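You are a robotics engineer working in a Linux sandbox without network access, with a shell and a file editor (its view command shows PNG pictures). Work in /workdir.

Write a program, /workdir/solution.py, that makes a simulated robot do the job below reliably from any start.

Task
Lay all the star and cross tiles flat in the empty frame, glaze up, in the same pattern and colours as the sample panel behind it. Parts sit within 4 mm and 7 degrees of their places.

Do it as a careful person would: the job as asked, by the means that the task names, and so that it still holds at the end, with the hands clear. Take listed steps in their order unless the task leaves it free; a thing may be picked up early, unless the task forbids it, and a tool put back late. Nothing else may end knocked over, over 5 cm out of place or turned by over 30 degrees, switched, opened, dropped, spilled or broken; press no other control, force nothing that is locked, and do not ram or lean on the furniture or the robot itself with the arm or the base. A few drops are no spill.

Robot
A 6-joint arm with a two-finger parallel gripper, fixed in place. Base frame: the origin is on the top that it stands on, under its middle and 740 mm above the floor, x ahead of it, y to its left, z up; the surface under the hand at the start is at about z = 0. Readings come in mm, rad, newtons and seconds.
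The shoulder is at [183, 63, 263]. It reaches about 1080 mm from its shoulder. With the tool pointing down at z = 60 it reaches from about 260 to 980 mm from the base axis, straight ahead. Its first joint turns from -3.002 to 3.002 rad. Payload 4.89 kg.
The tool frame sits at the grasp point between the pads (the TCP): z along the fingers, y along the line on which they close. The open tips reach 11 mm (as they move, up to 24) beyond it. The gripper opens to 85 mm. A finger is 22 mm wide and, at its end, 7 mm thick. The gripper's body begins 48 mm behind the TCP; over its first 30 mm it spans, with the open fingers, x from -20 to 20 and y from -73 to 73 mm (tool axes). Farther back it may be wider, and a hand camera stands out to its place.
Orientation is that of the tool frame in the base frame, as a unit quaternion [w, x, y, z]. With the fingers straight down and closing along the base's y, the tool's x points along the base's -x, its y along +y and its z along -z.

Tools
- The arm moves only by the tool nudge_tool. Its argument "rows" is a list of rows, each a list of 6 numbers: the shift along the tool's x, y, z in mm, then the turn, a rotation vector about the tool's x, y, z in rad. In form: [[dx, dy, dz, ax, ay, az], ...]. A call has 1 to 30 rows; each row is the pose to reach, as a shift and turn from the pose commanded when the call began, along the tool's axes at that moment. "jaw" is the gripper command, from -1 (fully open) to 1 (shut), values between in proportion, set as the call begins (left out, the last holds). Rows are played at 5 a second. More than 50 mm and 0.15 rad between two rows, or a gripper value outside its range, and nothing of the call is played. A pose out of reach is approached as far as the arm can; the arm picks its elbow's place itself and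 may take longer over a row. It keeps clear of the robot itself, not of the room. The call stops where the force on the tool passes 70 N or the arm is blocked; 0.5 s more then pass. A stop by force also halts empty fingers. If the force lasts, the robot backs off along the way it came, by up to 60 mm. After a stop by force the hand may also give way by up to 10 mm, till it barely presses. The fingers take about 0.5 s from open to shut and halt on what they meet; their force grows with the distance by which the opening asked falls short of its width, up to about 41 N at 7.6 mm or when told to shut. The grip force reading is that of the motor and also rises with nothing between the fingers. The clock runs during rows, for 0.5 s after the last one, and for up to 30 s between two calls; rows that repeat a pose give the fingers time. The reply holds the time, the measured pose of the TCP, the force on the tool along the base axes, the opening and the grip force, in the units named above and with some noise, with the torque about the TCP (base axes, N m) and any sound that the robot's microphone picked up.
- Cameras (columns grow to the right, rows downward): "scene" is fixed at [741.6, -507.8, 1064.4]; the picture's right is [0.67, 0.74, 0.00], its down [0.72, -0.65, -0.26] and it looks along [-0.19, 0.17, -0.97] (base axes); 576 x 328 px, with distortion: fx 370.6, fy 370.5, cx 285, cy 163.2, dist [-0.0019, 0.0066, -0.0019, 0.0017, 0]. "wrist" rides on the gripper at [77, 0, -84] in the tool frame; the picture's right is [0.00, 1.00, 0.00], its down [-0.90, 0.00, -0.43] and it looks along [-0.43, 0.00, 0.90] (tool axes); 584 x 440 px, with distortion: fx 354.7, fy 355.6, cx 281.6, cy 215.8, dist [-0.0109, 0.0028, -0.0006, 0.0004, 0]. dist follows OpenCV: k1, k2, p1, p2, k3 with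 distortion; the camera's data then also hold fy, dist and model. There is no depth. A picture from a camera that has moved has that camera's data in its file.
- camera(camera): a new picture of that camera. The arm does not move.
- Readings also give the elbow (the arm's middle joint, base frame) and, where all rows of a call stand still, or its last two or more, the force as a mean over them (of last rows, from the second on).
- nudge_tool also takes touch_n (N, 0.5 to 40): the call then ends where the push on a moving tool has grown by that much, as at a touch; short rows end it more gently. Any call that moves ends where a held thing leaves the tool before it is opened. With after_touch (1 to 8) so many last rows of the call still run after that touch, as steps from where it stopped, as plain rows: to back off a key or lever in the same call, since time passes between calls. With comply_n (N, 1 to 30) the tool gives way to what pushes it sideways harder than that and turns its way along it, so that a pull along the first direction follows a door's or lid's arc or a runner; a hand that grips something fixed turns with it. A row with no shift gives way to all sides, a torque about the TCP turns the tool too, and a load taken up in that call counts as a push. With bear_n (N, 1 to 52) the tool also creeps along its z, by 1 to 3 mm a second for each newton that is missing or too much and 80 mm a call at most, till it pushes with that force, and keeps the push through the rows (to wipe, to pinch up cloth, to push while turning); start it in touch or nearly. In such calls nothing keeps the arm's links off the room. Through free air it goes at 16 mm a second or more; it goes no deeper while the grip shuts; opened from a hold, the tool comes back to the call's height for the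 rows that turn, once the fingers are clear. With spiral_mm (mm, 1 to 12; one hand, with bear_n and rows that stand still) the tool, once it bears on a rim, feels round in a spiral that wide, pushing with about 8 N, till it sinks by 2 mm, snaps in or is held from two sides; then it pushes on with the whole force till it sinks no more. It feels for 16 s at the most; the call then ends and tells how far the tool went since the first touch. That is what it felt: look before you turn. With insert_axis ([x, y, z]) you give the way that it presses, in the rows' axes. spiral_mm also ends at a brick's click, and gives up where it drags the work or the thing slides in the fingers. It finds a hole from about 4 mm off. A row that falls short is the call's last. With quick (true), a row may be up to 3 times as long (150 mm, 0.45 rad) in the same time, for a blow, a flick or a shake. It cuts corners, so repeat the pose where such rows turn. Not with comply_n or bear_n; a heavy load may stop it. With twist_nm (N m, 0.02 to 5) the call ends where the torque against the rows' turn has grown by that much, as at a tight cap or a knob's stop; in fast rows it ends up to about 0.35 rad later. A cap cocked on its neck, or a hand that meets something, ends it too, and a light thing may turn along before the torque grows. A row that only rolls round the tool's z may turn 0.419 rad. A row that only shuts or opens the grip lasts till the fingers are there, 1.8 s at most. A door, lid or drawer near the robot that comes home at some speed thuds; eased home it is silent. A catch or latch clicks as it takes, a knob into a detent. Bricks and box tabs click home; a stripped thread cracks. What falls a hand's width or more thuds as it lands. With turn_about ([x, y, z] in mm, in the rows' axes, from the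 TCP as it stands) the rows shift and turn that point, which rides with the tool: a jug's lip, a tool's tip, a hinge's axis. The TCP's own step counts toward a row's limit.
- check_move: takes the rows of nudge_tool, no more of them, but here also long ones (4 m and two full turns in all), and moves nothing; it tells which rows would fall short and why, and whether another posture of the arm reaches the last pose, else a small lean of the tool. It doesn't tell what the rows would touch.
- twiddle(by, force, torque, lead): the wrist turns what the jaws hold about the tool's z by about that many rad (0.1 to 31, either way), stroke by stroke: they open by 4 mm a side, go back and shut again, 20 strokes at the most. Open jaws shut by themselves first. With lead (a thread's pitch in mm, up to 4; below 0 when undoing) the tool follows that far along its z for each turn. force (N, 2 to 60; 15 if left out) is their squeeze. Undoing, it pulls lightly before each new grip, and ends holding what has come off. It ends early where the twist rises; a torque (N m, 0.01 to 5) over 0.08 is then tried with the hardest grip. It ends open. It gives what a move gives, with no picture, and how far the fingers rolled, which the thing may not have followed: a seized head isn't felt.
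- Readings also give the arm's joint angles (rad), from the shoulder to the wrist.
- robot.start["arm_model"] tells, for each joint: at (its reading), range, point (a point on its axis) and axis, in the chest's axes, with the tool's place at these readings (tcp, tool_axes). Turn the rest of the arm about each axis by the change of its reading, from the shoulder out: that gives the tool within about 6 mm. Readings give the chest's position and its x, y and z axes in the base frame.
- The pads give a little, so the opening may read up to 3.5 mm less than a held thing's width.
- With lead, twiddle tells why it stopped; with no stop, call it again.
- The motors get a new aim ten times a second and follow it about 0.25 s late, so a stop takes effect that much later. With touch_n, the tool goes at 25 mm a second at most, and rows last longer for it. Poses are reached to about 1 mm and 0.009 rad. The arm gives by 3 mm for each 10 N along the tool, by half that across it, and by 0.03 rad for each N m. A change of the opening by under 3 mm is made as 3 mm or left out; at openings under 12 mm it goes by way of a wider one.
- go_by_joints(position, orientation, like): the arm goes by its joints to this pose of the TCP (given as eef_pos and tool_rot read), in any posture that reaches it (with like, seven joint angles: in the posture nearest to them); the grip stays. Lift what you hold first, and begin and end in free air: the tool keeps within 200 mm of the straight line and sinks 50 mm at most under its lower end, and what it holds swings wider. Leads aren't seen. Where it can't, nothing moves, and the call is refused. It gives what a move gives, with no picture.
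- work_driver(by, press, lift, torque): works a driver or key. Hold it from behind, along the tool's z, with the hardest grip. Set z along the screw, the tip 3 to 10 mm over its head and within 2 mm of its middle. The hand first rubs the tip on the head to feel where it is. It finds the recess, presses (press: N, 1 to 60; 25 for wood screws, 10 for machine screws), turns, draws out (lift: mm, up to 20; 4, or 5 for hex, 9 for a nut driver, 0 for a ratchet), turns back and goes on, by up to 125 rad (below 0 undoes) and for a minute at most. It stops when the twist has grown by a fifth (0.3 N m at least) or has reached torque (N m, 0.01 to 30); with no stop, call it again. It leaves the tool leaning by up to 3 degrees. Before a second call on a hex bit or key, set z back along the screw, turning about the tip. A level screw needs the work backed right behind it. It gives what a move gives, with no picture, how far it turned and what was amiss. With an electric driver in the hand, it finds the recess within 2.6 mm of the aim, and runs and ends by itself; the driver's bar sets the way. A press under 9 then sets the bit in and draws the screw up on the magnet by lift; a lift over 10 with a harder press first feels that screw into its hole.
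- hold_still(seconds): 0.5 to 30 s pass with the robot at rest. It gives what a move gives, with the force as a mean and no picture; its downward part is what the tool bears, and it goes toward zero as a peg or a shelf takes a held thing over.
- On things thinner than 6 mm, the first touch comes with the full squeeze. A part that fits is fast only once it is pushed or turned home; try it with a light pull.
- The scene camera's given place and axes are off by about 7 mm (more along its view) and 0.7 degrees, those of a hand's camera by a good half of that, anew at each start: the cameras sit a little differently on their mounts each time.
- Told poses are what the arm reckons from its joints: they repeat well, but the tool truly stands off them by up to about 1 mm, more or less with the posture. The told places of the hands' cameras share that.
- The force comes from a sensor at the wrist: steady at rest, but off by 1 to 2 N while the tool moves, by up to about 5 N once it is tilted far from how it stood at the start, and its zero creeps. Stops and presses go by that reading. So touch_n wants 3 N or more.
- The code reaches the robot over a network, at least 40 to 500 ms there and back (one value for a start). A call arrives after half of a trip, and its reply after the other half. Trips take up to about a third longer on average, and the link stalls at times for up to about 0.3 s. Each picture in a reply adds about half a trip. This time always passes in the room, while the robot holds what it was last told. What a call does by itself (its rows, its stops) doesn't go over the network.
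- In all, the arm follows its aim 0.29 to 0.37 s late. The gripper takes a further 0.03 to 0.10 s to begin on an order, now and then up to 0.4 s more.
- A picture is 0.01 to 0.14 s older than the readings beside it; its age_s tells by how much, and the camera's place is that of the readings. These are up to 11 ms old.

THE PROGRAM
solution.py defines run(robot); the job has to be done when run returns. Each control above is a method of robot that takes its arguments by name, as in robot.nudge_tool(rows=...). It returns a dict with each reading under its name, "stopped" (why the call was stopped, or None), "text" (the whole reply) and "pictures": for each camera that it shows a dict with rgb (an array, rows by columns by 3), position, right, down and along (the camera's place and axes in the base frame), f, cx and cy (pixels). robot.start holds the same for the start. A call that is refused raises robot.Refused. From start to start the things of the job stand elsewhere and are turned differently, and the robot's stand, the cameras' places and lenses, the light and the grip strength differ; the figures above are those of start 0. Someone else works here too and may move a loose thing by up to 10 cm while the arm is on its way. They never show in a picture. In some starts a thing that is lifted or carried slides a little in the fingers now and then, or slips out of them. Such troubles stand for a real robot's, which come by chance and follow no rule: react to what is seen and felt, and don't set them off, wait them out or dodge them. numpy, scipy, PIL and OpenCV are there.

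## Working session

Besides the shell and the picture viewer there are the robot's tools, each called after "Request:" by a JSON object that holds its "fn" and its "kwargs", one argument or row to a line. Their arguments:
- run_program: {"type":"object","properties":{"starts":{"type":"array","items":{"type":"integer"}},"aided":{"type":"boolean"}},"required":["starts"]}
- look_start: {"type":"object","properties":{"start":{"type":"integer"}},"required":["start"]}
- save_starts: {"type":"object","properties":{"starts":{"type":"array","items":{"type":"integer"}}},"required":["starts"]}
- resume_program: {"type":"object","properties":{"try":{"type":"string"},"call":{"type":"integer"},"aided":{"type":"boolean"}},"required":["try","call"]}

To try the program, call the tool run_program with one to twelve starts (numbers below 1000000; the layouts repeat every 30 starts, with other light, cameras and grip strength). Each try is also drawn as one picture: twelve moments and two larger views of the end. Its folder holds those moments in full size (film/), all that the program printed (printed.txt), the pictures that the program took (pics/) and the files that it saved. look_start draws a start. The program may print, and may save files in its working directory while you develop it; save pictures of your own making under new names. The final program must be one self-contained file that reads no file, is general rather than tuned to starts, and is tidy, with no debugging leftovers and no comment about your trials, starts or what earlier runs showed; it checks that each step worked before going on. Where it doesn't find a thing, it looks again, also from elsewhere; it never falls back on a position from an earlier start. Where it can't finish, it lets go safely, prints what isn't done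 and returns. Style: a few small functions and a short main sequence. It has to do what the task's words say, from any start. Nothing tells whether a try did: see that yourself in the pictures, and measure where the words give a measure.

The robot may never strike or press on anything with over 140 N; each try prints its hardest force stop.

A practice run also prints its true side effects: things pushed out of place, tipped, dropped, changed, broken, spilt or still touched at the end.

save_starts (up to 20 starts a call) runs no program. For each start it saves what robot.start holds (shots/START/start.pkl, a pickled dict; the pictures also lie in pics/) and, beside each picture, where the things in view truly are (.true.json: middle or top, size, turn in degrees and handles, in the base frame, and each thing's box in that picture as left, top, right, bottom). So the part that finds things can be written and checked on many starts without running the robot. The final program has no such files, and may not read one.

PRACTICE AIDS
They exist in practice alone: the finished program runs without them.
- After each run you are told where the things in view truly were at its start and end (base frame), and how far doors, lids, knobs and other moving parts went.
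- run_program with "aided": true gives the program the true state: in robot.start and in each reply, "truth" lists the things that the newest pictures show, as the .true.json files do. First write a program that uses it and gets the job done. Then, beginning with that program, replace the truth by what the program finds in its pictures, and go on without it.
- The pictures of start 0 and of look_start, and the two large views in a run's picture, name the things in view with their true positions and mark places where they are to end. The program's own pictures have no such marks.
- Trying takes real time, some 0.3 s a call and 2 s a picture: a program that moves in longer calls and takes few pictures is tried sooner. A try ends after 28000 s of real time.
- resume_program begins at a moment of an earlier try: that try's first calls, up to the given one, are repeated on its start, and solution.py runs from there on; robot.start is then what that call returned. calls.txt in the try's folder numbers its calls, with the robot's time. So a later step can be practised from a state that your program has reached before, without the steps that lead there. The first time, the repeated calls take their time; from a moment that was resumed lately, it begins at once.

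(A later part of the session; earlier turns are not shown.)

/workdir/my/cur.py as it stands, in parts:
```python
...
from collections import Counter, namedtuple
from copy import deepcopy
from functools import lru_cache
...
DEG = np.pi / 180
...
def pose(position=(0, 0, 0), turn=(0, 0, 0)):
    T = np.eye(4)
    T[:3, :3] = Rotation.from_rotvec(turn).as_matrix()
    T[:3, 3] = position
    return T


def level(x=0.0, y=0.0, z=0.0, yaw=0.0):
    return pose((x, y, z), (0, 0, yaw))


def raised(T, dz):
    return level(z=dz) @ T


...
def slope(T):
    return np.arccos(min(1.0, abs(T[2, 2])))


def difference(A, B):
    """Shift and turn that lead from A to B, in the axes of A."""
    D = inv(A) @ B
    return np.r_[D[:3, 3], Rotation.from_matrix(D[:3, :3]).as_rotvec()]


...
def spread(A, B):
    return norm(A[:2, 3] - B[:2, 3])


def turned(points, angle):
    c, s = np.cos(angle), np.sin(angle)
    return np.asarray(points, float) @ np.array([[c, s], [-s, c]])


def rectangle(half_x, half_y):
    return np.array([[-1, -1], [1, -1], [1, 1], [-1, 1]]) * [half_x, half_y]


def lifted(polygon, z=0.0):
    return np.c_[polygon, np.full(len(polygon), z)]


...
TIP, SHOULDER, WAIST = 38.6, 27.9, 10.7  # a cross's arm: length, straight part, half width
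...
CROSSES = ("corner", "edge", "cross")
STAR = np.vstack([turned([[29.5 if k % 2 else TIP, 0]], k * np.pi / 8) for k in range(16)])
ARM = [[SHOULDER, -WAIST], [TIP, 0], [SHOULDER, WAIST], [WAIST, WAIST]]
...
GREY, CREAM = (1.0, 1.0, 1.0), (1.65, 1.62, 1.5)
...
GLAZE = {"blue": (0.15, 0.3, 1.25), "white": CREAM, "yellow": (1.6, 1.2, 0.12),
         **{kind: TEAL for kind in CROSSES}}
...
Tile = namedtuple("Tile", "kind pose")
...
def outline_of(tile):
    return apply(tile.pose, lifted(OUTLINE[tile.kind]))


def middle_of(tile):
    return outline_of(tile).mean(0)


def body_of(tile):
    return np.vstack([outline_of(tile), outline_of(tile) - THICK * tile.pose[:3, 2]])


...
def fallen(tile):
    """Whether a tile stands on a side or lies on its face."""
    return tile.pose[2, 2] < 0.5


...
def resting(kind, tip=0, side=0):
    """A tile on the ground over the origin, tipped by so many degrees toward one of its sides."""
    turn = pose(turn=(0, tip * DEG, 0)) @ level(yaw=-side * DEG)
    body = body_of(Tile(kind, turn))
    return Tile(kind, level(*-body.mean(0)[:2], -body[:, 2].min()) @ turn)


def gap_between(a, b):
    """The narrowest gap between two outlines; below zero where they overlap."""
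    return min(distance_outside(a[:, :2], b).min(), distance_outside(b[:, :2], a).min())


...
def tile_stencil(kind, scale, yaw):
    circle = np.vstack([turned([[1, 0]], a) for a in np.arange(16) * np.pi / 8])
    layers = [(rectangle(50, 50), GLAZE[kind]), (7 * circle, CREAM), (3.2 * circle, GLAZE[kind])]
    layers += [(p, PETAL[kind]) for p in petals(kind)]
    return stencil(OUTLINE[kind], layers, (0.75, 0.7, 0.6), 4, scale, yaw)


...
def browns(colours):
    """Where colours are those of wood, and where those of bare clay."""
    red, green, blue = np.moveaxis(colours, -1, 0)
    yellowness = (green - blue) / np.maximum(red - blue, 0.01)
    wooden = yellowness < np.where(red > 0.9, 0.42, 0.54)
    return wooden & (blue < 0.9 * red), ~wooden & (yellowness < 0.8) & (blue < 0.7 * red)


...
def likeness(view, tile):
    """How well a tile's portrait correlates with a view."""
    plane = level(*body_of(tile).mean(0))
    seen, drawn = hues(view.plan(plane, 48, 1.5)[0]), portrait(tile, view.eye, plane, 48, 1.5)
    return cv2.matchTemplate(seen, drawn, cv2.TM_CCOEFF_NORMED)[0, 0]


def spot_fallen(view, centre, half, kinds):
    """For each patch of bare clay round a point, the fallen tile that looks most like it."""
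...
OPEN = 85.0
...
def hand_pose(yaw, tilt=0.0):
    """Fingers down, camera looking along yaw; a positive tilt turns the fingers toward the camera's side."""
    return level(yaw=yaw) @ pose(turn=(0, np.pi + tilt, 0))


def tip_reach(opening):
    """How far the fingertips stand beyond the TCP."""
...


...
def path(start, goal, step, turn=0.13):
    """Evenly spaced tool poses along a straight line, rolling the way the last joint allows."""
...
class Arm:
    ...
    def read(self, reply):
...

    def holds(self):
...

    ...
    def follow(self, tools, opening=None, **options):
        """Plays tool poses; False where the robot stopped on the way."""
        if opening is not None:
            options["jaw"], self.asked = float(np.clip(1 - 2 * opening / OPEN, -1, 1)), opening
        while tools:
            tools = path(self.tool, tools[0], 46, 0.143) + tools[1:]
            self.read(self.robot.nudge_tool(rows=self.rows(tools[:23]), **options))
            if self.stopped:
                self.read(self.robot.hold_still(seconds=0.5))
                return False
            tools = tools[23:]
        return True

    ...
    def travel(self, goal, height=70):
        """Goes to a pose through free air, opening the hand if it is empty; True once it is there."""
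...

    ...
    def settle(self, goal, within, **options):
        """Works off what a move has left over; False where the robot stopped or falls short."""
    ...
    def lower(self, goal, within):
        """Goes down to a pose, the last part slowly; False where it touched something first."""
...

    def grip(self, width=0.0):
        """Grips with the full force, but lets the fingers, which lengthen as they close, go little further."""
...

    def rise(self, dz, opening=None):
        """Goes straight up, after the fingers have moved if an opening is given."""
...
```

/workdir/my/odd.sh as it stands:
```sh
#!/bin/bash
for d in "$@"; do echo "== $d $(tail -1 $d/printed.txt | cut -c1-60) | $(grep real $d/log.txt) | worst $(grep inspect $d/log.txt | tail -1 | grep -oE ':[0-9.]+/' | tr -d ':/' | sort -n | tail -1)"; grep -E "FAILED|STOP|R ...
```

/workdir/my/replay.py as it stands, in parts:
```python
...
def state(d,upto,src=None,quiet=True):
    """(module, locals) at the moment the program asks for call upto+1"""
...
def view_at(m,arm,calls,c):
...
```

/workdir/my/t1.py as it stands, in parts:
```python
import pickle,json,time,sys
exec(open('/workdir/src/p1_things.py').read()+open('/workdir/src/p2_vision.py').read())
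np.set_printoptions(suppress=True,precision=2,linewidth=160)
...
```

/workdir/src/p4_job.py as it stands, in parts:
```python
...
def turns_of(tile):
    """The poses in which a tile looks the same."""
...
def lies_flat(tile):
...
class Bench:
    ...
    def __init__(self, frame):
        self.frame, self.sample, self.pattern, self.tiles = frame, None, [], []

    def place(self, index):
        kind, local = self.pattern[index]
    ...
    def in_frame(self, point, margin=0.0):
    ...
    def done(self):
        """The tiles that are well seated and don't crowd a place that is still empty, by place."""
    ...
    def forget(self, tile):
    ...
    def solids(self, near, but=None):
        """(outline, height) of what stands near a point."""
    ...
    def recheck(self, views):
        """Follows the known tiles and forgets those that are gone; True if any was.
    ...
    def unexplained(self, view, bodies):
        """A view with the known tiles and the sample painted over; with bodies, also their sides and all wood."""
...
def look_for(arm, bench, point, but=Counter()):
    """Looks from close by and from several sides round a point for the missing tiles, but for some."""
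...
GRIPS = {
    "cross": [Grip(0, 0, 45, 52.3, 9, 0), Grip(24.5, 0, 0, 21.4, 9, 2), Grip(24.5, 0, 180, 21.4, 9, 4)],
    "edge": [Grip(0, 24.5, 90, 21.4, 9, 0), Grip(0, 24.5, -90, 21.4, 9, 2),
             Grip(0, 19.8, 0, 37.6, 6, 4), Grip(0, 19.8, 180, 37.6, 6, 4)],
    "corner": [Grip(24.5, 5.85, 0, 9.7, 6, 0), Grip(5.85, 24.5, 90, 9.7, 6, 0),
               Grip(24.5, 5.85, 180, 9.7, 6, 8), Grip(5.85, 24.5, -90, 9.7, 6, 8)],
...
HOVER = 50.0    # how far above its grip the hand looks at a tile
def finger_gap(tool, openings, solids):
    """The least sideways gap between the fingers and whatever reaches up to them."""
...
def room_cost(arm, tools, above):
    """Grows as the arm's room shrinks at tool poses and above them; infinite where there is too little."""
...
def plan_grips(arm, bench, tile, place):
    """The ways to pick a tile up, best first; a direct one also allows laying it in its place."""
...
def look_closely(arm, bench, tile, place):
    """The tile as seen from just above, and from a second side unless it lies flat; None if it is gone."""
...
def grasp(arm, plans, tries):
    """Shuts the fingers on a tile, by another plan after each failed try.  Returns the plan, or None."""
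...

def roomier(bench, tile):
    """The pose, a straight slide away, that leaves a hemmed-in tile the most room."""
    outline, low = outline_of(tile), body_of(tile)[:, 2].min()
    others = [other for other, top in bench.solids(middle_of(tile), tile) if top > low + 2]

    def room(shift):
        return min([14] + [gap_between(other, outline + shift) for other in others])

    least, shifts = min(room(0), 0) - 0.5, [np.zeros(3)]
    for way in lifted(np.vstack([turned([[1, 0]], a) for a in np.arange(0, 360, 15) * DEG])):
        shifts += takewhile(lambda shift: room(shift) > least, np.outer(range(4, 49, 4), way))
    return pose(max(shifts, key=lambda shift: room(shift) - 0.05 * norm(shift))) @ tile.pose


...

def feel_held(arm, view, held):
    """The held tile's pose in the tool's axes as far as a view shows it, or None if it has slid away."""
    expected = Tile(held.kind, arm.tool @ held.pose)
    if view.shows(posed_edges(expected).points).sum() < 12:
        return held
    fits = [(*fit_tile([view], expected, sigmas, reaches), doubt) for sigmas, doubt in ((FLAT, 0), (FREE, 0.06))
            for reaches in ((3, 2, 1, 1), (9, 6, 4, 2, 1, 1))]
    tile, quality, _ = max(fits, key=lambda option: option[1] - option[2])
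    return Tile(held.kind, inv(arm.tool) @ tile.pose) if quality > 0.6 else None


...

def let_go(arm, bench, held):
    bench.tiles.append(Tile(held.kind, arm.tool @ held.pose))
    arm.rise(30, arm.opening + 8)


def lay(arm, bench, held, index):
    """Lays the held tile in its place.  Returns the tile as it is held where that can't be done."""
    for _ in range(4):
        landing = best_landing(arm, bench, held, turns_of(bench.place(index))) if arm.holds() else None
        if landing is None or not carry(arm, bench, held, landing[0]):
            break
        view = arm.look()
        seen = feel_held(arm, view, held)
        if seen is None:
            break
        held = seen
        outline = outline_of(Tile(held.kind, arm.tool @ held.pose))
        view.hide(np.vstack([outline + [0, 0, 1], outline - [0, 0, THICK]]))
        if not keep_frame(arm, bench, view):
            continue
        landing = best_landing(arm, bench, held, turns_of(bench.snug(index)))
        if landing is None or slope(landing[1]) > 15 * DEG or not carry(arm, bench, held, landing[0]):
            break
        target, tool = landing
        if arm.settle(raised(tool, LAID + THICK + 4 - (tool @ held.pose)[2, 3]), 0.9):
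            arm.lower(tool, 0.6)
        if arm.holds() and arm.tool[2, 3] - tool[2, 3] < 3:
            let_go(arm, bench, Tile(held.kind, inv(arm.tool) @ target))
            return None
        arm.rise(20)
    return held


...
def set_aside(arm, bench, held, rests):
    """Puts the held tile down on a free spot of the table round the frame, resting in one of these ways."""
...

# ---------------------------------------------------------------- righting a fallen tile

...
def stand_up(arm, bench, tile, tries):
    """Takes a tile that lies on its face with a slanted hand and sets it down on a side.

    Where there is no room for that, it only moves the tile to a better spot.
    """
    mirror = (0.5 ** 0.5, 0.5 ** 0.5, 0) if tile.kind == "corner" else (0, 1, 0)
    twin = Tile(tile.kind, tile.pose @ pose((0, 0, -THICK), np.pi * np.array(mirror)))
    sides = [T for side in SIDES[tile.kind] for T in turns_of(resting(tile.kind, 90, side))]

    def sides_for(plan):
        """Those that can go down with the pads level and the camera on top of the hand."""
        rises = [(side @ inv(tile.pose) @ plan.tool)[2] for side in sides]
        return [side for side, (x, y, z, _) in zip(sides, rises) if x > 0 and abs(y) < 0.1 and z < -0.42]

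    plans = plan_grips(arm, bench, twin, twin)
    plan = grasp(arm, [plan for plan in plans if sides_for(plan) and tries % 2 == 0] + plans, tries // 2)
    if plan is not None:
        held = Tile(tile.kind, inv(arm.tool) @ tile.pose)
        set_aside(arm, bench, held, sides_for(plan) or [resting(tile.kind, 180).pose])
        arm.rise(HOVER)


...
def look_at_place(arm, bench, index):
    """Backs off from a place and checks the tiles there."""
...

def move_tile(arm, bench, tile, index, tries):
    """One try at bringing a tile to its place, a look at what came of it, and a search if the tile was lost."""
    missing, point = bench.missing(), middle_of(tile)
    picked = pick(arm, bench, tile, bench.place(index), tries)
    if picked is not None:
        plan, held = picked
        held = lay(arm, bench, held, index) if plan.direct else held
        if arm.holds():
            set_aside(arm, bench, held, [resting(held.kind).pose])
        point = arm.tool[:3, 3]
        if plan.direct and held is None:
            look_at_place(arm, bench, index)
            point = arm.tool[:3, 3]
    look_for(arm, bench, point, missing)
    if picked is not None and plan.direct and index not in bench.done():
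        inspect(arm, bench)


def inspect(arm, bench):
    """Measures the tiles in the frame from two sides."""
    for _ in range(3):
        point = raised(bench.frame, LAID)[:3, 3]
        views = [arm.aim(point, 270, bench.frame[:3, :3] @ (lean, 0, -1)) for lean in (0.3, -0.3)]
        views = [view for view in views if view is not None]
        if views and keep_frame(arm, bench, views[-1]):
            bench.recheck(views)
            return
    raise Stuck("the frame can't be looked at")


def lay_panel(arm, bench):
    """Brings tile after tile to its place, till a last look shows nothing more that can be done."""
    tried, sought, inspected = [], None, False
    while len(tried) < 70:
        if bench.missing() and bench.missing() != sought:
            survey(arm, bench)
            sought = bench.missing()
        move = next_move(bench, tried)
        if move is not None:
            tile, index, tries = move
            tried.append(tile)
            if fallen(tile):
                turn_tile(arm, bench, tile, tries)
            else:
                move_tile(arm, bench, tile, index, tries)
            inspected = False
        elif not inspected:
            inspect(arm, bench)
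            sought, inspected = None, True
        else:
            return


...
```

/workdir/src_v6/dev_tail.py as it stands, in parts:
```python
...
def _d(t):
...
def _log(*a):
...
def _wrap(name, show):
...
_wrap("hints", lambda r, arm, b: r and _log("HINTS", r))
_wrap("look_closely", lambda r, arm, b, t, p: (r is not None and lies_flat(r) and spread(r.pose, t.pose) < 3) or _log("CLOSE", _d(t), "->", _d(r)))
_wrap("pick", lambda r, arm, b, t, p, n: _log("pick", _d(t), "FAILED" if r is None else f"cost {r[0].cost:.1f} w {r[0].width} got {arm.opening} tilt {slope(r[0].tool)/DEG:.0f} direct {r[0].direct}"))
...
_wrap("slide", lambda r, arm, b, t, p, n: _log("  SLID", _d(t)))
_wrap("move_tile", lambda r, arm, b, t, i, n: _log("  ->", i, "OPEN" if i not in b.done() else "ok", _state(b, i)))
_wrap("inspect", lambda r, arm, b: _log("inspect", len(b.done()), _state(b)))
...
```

View /workdir/my/o.png

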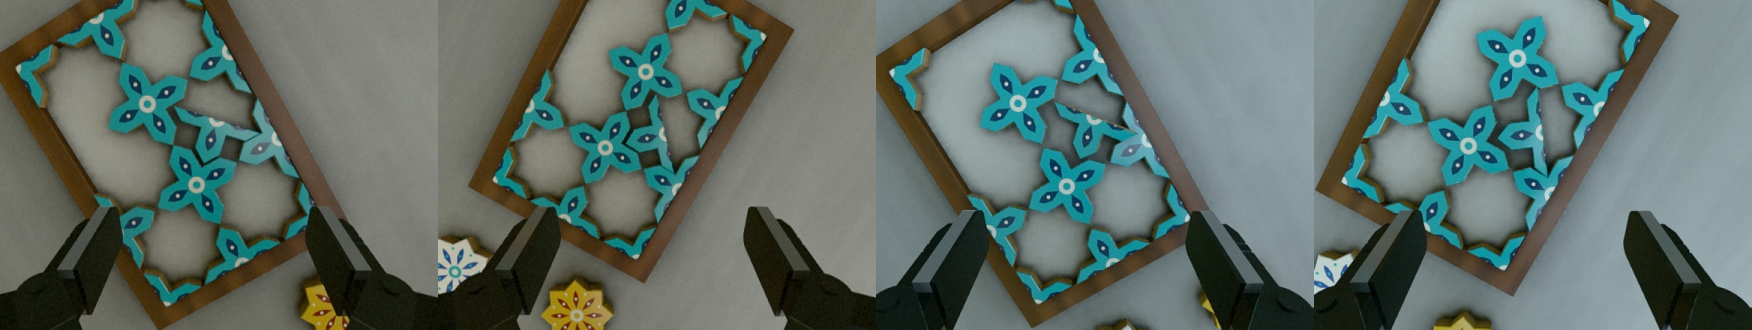

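```bash
cd /workdir; python - <<'E'
def edit(p,*pairs):
    s=open(p).read()
    for a,b in pairs:
        assert s.count(a)==1,(p,a)
        s=s.replace(a,b)
    open(p,'w').write(s)
s=open('src/p4_job.py').read()
a=s.index("def roomier("); b=s.index("def feel_held(")
s=s[:a]+s[b:]
a=s.index("# ---------------------------------------------------------------- righting a fallen tile")
s=s[:a]+'''# ---------------------------------------------------------------- freeing a tile that no grip fits

def slide(arm, bench, tile, goal, tries):
    """Slides a tile to a pose under the shut fingertips."""
    tip, others = hand_pose(0) @ level(z=-tip_reach(0)), bench.solids(middle_of(tile), tile)
    tools = [T @ level(grip.x, grip.y, 0, grip.yaw * DEG) @ tip for grip in GRIPS[tile.kind] for T in turns_of(tile)]
    costs = room_cost(arm, tools, HOVER) + [max(3 - finger_gap(T, [0], others), 0) for T in tools]
    usable = [tools[k] for k in np.argsort(costs) if costs[k] < np.inf]
    for tool in (usable[tries:] + usable[:tries])[:4]:
        if arm.travel(raised(tool, HOVER), 100):
            arm.grip()
            if arm.settle(raised(tool, 12), 1.2):
                arm.lower(raised(tool, -2), 1.5)
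                arm.follow([arm.tool] * 5 + path(arm.tool, goal @ inv(tile.pose) @ arm.tool, 3, 0.05), bear_n=6)
                bench.forget(tile)
            arm.rise(HOVER)
            return


def way_out(bench, tile):
    """The straight shift that leaves a hemmed-in tile the most room."""
    outline, low = outline_of(tile), body_of(tile)[:, 2].min()
    others = [other for other, top in bench.solids(middle_of(tile), tile) if top > low + 2]

    def room(shift):
        return min([14] + [gap_between(other, outline + shift) for other in others])

    least, shifts = min(room(0), 0) - 0.5, [np.zeros(3)]
    for way in lifted(circle(24)):
        shifts += takewhile(lambda shift: room(shift) > least, np.outer(range(4, 49, 4), way))
    return max(shifts, key=lambda shift: room(shift) - 0.05 * norm(shift))


def take_neighbour(arm, bench, tile):
    """Sets aside a neighbour of a tile, if possible one that alone keeps the fingers from it."""
    options = []
    for other in bench.tiles:
        if other is not tile and not fallen(other) and gap_between(outline_of(other), outline_of(tile)) < 12:
            plans, without = plan_grips(arm, bench, other, other), copy(bench)
            without.forget(other)
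            if plans:
                options.append((plans[0].cost + 100 * (not plan_grips(arm, without, tile, tile)), other, plans))
    _, other, plans = min(options, key=lambda option: option[0], default=(0, None, []))
    if grasp(arm, plans, 0):
        bench.forget(other)
        set_aside(arm, bench, Tile(other.kind, inv(arm.tool) @ other.pose), [resting(other.kind).pose])


def make_room(arm, bench, tile, tries):
    shift = way_out(bench, tile)
    if shift.any() and tries % 2 == 0:
        slide(arm, bench, tile, pose(shift) @ tile.pose, tries)
    else:
        take_neighbour(arm, bench, tile)


'''+s[a:]
a=s.index("def move_tile("); b=s.index("def inspect(")
s=s[:a]+'''def bring(arm, bench, tile, index, plans, tries):
    """Picks a tile up and lays it in its place, or else on a spot from where it can be taken better."""
    plan = grasp(arm, plans, tries)
    if plan is None:
        return
    bench.forget(tile)
    held = Tile(tile.kind, inv(arm.tool) @ tile.pose)
    held = lay(arm, bench, held, index) if plan.direct else held
    if held is None:
        look_at_place(arm, bench, index)
    elif arm.holds():
        set_aside(arm, bench, held, [resting(held.kind).pose])
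    bench.doubted |= plan.direct and index not in bench.done()


def move_tile(arm, bench, tile, index, tries):
    """One try at getting a tile nearer to its place, and a search if a tile was lost on the way."""
    missing, point, place = bench.missing(), middle_of(tile), bench.place(index)
    tile = look_closely(arm, bench, tile, place)
    if tile is not None:
        plans = plan_grips(arm, bench, tile, place)
        home = min(turns_of(place), key=lambda T: norm(difference(T, tile.pose)[3:]))
        if plans:
            bring(arm, bench, tile, index, plans, tries)
        elif norm(difference(home, tile.pose) * [1, 1, 5, 30, 30, 30]) < 12:
            slide(arm, bench, tile, home, tries)
        else:
            make_room(arm, bench, tile, tries)
        point = arm.tool[:3, 3]
    look_for(arm, bench, point, missing)


'''+s[b:]
open('src/p4_job.py','w').write(s)
edit('src/p4_job.py',
("""        self.frame, self.sample, self.pattern, self.tiles = frame, None, [], []
""","""        self.frame, self.sample, self.pattern, self.tiles = frame, None, [], []
        self.doubted = False    # whether something went amiss in the frame since it was last measured
"""),
("""            bench.recheck(views)
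            return
""","""            bench.recheck(views)
            bench.doubted = False
            return
"""),
("""    while len(tried) < 70:
""","""    while len(tried) < 70:
        if bench.doubted:
            inspect(arm, bench)
"""),
("""    plan = grasp(arm, [plan for plan in plans if sides_for(plan) and tries % 2 == 0] + plans, tries // 2)
    if plan is not None:
""","""    plan = grasp(arm, [plan for plan in plans if sides_for(plan) and tries % 2 == 0] + plans, tries // 2)
    if not plans:
        make_room(arm, bench, twin, tries)
    elif plan is not None:
"""),
("""def let_go(arm, bench, held):
    bench.tiles.append(Tile(held.kind, arm.tool @ held.pose))
    arm.rise(30, arm.opening + 8)
""","""def let_go(arm, bench, held, play):
    bench.tiles.append(Tile(held.kind, arm.tool @ held.pose))
    arm.rise(30, arm.opening + play)
"""),
("let_go(arm, bench, Tile(held.kind, inv(arm.tool) @ target))","let_go(arm, bench, Tile(held.kind, inv(arm.tool) @ target), 8)"),
("            let_go(arm, bench, held)\n","            let_go(arm, bench, held, 14)\n"))
edit('src/p1_things.py',("from copy import deepcopy","from copy import copy, deepcopy"),
("def rectangle(",'''def circle(count):
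    return np.vstack([turned([[1, 0]], 2 * np.pi * k / count) for k in range(count)])


def rectangle('''),
("""    circle = np.vstack([turned([[1, 0]], a) for a in np.arange(16) * np.pi / 8])
    layers = [(rectangle(50, 50), GLAZE[kind]), (7 * circle, CREAM), (3.2 * circle, GLAZE[kind])]""",
"""    layers = [(rectangle(50, 50), GLAZE[kind]), (7 * circle(16), CREAM), (3.2 * circle(16), GLAZE[kind])]"""),
("STAR = np.vstack([turned([[29.5 if k % 2 else TIP, 0]], k * np.pi / 8) for k in range(16)])","STAR = circle(16) * np.tile([[TIP], [29.5]], (8, 1))"))
edit('src/p3_arm.py',("""float(np.clip(1 - 2 * opening / OPEN, -1, 1)), opening""","""float(np.clip(1 - 2 * opening / OPEN, -1, 1)), min(opening, OPEN)"""))
s=open('src/dev_tail.py').read()
import re
s=re.sub(r'_wrap\("pick".*\n','''_wrap("grasp", lambda r, arm, plans, n: _log("  grasp", "FAILED" if r is None else f"cost {r.cost:.1f} w {r.width} got {arm.opening} tilt {slope(r.tool)/DEG:.0f} direct {r.direct}", arm.tool[:3, 3]))\n''',s)
s=re.sub(r'_wrap\("roomier".*\n','''_wrap("way_out", lambda r, b, t: _log("  WAY OUT", r))\n_wrap("take_neighbour", lambda r, arm, b, t: _log("  NEIGHBOUR of", _d(t), _d(b.tiles[-1])))\n''',s)
s=s.replace('_wrap("move_tile", lambda r, arm, b, t, i, n: _log("  ->", i,','_wrap("move_tile", lambda r, arm, b, t, i, n: _log(_d(t), "->", i,')
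s=s.replace('''_wrap("look_closely", lambda r, arm, b, t, p: (r is not None and lies_flat(r) and spread(r.pose, t.pose) < 3) or''','''_wrap("look_closely", lambda r, arm, b, t, p: (r is not None and lies_flat(r) and spread(r.pose, t.pose) < 3) or (r is None and not b.missing() and b.in_frame(t.pose[:3, 3])) or''')
open('src/dev_tail.py','w').write(s)
E
sed -i 's/DROP|SLID|FALLEN/DROP|SLID|FALLEN|NEIGHB/' my/odd.sh
./build.sh final; cp solution.py my/cur.py
cat > my/t42.py <<'E'
import sys,numpy as np,cv2
sys.path.insert(0,'my'); import replay
np.set_printoptions(suppress=True,precision=2,linewidth=220)
m,L=replay.state('runs/021_start36',113); arm=L['arm']; b=L['bench']; calls=L['calls']
P=np.array([306,728,14.]); ims=[]
for c in (112,114,118,120,124,126):
    try: v=replay.view_at(m,arm,calls,c)
    except KeyError: print(c,'no'); continue
    bare=b.unexplained(v,True); pl=bare.plan(m.level(306,728,20),70,2)[0]; w,cl=m.browns(pl)
    raw=v.plan(m.level(306,728,20),70,2)[0]; sel=(raw[...,2]<.8*raw[...,0])&(m.norm(np.indices(raw.shape[:2])-35,axis=0)<14)
    col=np.median(raw[sel],0); print(c,col,round(col[2]/col[0],2),round((col[1]-col[2])/(col[0]-col[2]),2),cl.sum(),[round(float(m.likeness(bare,t)),2) for t in m.spot_fallen(bare,P,70,['corner'])])
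    ims.append(np.vstack([np.uint8(np.clip(pl[:,:,::-1]*130,0,255)),np.uint8(np.dstack([w,cl,cl]))*255]))
cv2.imwrite('my/o.png',cv2.resize(np.hstack(ims),None,fx=2.5,fy=2.5,interpolation=0))
E
python my/t42.py
```

```text
112 [1.1 0.9 0.6] 0.54 0.54 256 [0.72, 0.48, 0.48]
114 [1.2 0.9 0.6] 0.53 0.55 253 [0.72, 0.48]
118 [1.  0.8 0.5] 0.52 0.55 229 [0.74]
120 [1.2 1.  0.7] 0.57 0.53 247 [0.63]
124 [0.8 0.7 0.4] 0.5 0.61 188 [0.77]
126 [1.1 0.9 0.6] 0.57 0.52 227 [0.75]
```

View /workdir/my/o.png

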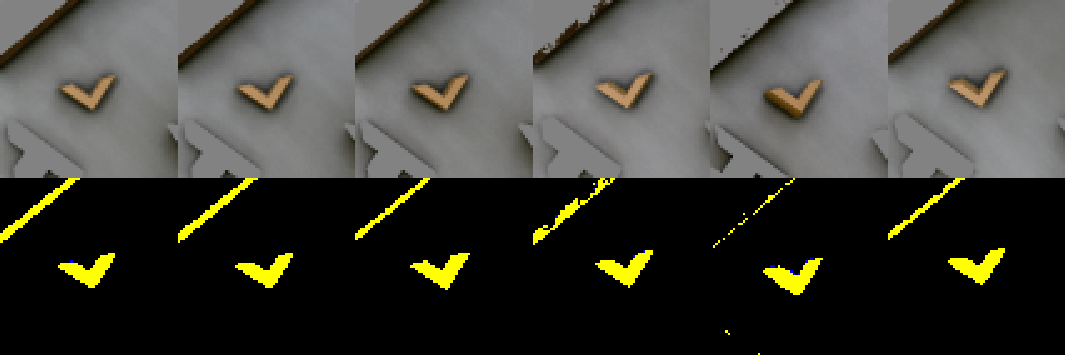

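```bash
cd /workdir && ls && wc -l src/*.py && cat build.sh && cat src/p1_things.py
```

```text
build.sh
my
pics
runs
shots
solution.py
src
src_v1
src_v2
src_v3
src_v4
src_v5
src_v6
start0
   16 src/dev_drop.py
   32 src/dev_fall.py
   73 src/dev_tail.py
  273 src/p1_things.py
  316 src/p2_vision.py
  240 src/p3_arm.py
  766 src/p4_job.py
 1716 total
#!/bin/bash
cd /workdir/src
cat p1_things.py p2_vision.py p3_arm.py p4_job.py > /workdir/solution.py
[ "$1" = final ] || cat dev_tail.py >> /workdir/solution.py
[ "$1" = drop ] && (echo "_SEED = ${2:-0}"; cat dev_drop.py) >> /workdir/solution.py
[ "$1" = fall ] && (echo "_CASES = $2"; cat dev_fall.py) >> /workdir/solution.py
true
"""Lay star and cross tiles into a frame, copying the sample panel behind it.

Lengths are in mm, angles in rad, poses are 4x4 matrices in the base frame.
A tile's origin is the middle of its painted rosette, on the glaze.  The frame's
origin is on the table under its middle, with y pointing at the sample.
"""
from collections import Counter, namedtuple
from copy import copy, deepcopy
from functools import lru_cache
from itertools import islice, product, takewhile

import cv2
import numpy as np
from numpy.linalg import inv, norm
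from scipy import fft
from scipy.ndimage import gaussian_filter1d
from scipy.optimize import minimize
from scipy.spatial.transform import Rotation

DEG = np.pi / 180


# ---------------------------------------------------------------- geometry

def pose(position=(0, 0, 0), turn=(0, 0, 0)):
    T = np.eye(4)
    T[:3, :3] = Rotation.from_rotvec(turn).as_matrix()
    T[:3, 3] = position
    return T


def level(x=0.0, y=0.0, z=0.0, yaw=0.0):
    return pose((x, y, z), (0, 0, yaw))


def raised(T, dz):
    return level(z=dz) @ T


def apply(T, points):
    return np.asarray(points, float) @ T[:3, :3].T + T[:3, 3]


def heading(T):
    return np.arctan2(T[1, 0], T[0, 0])


def slope(T):
    return np.arccos(min(1.0, abs(T[2, 2])))


def difference(A, B):
    """Shift and turn that lead from A to B, in the axes of A."""
    D = inv(A) @ B
    return np.r_[D[:3, 3], Rotation.from_matrix(D[:3, :3]).as_rotvec()]


def beneath(T):
    return level(*T[:2, 3], 0, heading(T))


def spread(A, B):
    return norm(A[:2, 3] - B[:2, 3])


def turned(points, angle):
    c, s = np.cos(angle), np.sin(angle)
    return np.asarray(points, float) @ np.array([[c, s], [-s, c]])


def circle(count):
    return np.vstack([turned([[1, 0]], 2 * np.pi * k / count) for k in range(count)])


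def rectangle(half_x, half_y):
    return np.array([[-1, -1], [1, -1], [1, 1], [-1, 1]]) * [half_x, half_y]


def lifted(polygon, z=0.0):
    return np.c_[polygon, np.full(len(polygon), z)]


def distance_outside(polygon, points):
    """Signed distance of points in the plane from a polygon."""
    contour = np.float32(polygon)
    return np.array([-cv2.pointPolygonTest(contour, (float(p[0]), float(p[1])), True) for p in points])


# ---------------------------------------------------------------- the things of the job

PITCH, THICK = 80.0, 14.0                # pattern pitch, tile thickness
TIP, SHOULDER, WAIST = 38.6, 27.9, 10.7  # a cross's arm: length, straight part, half width
FLOOR, RIM = 16.0, 25.0                  # heights of the frame's bed and rim
LAID = FLOOR + THICK
TOLERANCE = (4.0, 7 * DEG)
INSIDE, OUTSIDE = rectangle(120.4, 80.4), rectangle(138.5, 98.5)
FOOT = rectangle(152, 94) + [0, 22]      # the foot of the sample's stand, round the point under the sample

STARS = ("blue", "white", "yellow")
CROSSES = ("corner", "edge", "cross")
STAR = circle(16) * np.tile([[TIP], [29.5]], (8, 1))
ARM = [[SHOULDER, -WAIST], [TIP, 0], [SHOULDER, WAIST], [WAIST, WAIST]]
CROSS = np.vstack([turned(ARM, k * np.pi / 2) for k in range(4)])
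OUTLINE = {"cross": CROSS,
           "edge": np.vstack([[[1 - TIP, 1], [TIP - 1, 1]], CROSS[2:9]]),
           "corner": np.vstack([[[1, 1], [TIP - 1, 1]], CROSS[2:5], [[1, TIP - 1]]]),
           **{kind: STAR for kind in STARS}}
SYMMETRY = {"cross": 4, "edge": 1, "corner": 1, **{kind: 8 for kind in STARS}}
SIDES = {"cross": [45], "edge": [-90, 45, 135], "corner": [-90, 180, 45],    # those that it can stand on
         **{kind: [22.5] for kind in STARS}}
BEVEL = 0.8                              # the painted face stands this far above the outline
STAR_PETAL = [[7.8, 0], [18.0, -3.2], [22.85, -2.4], [28.1, 0], [22.85, 2.4], [18.0, 3.2]]
CROSS_PETAL = [[8.7, 0], [18.3, -4.4], [23.0, -3.2], [27.8, 0], [23.0, 3.2], [18.3, 4.4]]

# Colours as multiples of the table's grey.
GREY, CREAM = (1.0, 1.0, 1.0), (1.65, 1.62, 1.5)
CLAY, LIT_CLAY = (0.55, 0.39, 0.14), (1.3, 1.0, 0.7)
WOOD, BED, TEAL = (0.65, 0.32, 0.14), (1.35, 1.35, 1.3), (0.15, 1.15, 1.2)
GLAZE = {"blue": (0.15, 0.3, 1.25), "white": CREAM, "yellow": (1.6, 1.2, 0.12),
         **{kind: TEAL for kind in CROSSES}}
PETAL = {"blue": CREAM, "white": (0.15, 0.4, 1.05), "yellow": (0.9, 0.2, 0.1),
         **{kind: (0.05, 0.3, 0.55) for kind in CROSSES}}
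# Mixes of red, green and blue that fall off sharply across a thing's outline.
WOODEN = (1.0, -0.3, -0.7)
CONTRAST = {"blue": (-0.5, -0.5, 1.0), "white": (0.0, 0.4, 0.6), "yellow": (0.6, 0.4, -0.7),
            **{kind: (-1.0, 0.5, 0.5) for kind in CROSSES}}

Tile = namedtuple("Tile", "kind pose")
Edges = namedtuple("Edges", "points normals mixes")

STAR_PLACES = [level(x * PITCH, y * PITCH) for y in (-0.5, 0.5) for x in (-1, 0, 1)]
CROSS_PLACES = [Tile(kind, level(x * PITCH, y * PITCH, 0, quarter * np.pi / 2)) for kind, x, y, quarter in [
    ("corner", -1.5, -1, 0), ("corner", 1.5, -1, 1), ("corner", 1.5, 1, 2), ("corner", -1.5, 1, 3),
    ("edge", -0.5, -1, 0), ("edge", 0.5, -1, 0), ("edge", 1.5, 0, 1),
    ("edge", 0.5, 1, 2), ("edge", -0.5, 1, 2), ("edge", -1.5, 0, 3),
    ("cross", -0.5, 0, 0), ("cross", 0.5, 0, 0)]]


def petals(kind):
    count, petal = (8, STAR_PETAL) if kind in STARS else (4, CROSS_PETAL)
    return [turned(petal, 2 * np.pi * k / count) for k in range(count)]


def outline_of(tile):
    return apply(tile.pose, lifted(OUTLINE[tile.kind]))


def middle_of(tile):
    return outline_of(tile).mean(0)


def body_of(tile):
    return np.vstack([outline_of(tile), outline_of(tile) - THICK * tile.pose[:3, 2]])


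def faces_of(tile, upper=0.0, lower=THICK):
    """The faces of the slice of a tile between two depths under its glaze."""
    a, b = (outline_of(tile) - depth * tile.pose[:3, 2] for depth in (upper, lower))
    return [a, b, *np.stack([a, np.roll(a, 1, 0), np.roll(b, 1, 0), b], 1)]


def fallen(tile):
    """Whether a tile stands on a side or lies on its face."""
    return tile.pose[2, 2] < 0.5


def footprint(tile):
    """What a tile covers from above, and its height."""
    body = body_of(tile)
    cover = cv2.convexHull(np.float32(body[:, :2]))[:, 0] if fallen(tile) else outline_of(tile)[:, :2]
    return cover, body[:, 2].max()


def resting(kind, tip=0, side=0):
    """A tile on the ground over the origin, tipped by so many degrees toward one of its sides."""
    turn = pose(turn=(0, tip * DEG, 0)) @ level(yaw=-side * DEG)
    body = body_of(Tile(kind, turn))
    return Tile(kind, level(*-body.mean(0)[:2], -body[:, 2].min()) @ turn)


def gap_between(a, b):
    """The narrowest gap between two outlines; below zero where they overlap."""
    return min(distance_outside(a[:, :2], b).min(), distance_outside(b[:, :2], a).min())


def polygon_edges(polygon, mix, step=2.5, margin=2.0, z=0.0):
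    """Points along a polygon's sides with their outward normals."""
    points, normals = [], []
    for a, b in zip(polygon, np.roll(polygon, -1, 0)):
        length = norm(b - a)
        along = (b - a) / length
        for s in np.linspace(margin, length - margin, max(1, round(length / step) - 1)):
            points.append([*(a + s * along), z])
            normals.append([along[1], -along[0], 0])
    return Edges(np.array(points), np.array(normals), np.tile(mix, (len(points), 1)))


def joined(parts):
    return Edges(*(np.vstack(field) for field in zip(*parts)))


def chosen(edges, which):
    return Edges(*(field[which] for field in edges))


@lru_cache(None)
def tile_edges(kind):
    outline = polygon_edges(OUTLINE[kind], CONTRAST[kind])
    if kind in STARS:
        mix = np.sign(sum(PETAL[kind]) - sum(GLAZE[kind])) * np.array([0.3, 0.4, 0.0])
        return joined([outline] + [polygon_edges(p, mix, 3.0, 2.5, BEVEL) for p in petals(kind)])
    radius = norm(outline.points, axis=1)
    on_cream = (radius < 8.5) | ((abs(radius - 18.3) < 2.5) & (abs(outline.points[:, :2]).min(1) < 2))
    return chosen(outline, ~on_cream)


def posed_edges(tile):
    edges = tile_edges(tile.kind)
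    return Edges(apply(tile.pose, edges.points), edges.normals @ tile.pose[:3, :3].T, edges.mixes)


def frame_edges(eye, laid=()):
    """The rim's edges that stand out against what lies beyond them, seen from eye.

    Inner edges next to laid tiles are left out.  All is in the frame's axes.
    """
    outer, inner = (polygon_edges(polygon, WOODEN, 4, 5, RIM) for polygon in (OUTSIDE, INSIDE[::-1]))
    for tile in laid:
        inner = chosen(inner, norm(inner.points - middle_of(tile), axis=1) > 48)
    edges = joined([outer, inner])
    return chosen(edges, ((eye - edges.points) * edges.normals).sum(1) < 0)


def drawing(layers, half, scale, yaw=0.0):
    """A plan of (polygon, colour) layers, half mm to each side, at scale mm a pixel."""
    size, fine = 2 * int(half / scale) + 1, 4
    canvas = np.zeros((size * fine, size * fine, 3), np.float32)
    for polygon, colour in layers:
        corners = turned(polygon, yaw) * fine / scale + (size * fine - 1) / 2
        cv2.fillPoly(canvas, [np.int32(np.round(corners * 16))], colour, shift=4)
    return cv2.resize(canvas, (size, size), interpolation=cv2.INTER_AREA)


def stencil(outline, layers, ground, border, scale, yaw):
    """How a thing looks from above, and the mask of it and a border round it."""
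    half = norm(outline, axis=1).max() + border + scale
    cover = drawing([(outline, GREY)], half, scale, yaw)
    look = cover * drawing(layers, half, scale, yaw) + (1 - cover) * np.float32(ground)
    width = 2 * round(border / scale) + 1
    mask = cv2.dilate(np.uint8(cover[..., 0] > 0.5), cv2.getStructuringElement(cv2.MORPH_ELLIPSE, (width, width)))
    return look, np.float32(mask)


@lru_cache(None)
def tile_stencil(kind, scale, yaw):
    layers = [(rectangle(50, 50), GLAZE[kind]), (7 * circle(16), CREAM), (3.2 * circle(16), GLAZE[kind])]
    layers += [(p, PETAL[kind]) for p in petals(kind)]
    return stencil(OUTLINE[kind], layers, (0.75, 0.7, 0.6), 4, scale, yaw)


@lru_cache(None)
def frame_stencil(scale, yaw, empty):
    look, mask = stencil(OUTSIDE, [(2 * OUTSIDE, WOOD), (INSIDE, BED)], GREY, 15, scale, yaw)
    inside = drawing([(INSIDE, GREY)], len(mask) // 2 * scale, scale, yaw)[..., 0] > 0.5
    return look, mask if empty else mask * ~inside


@lru_cache(None)
def panel_stencil(scale, yaw):
    layers = [(outline_of(place)[:, :2], TEAL) for place in CROSS_PLACES]
    return stencil(INSIDE, layers, GREY, 15, scale, yaw)
```

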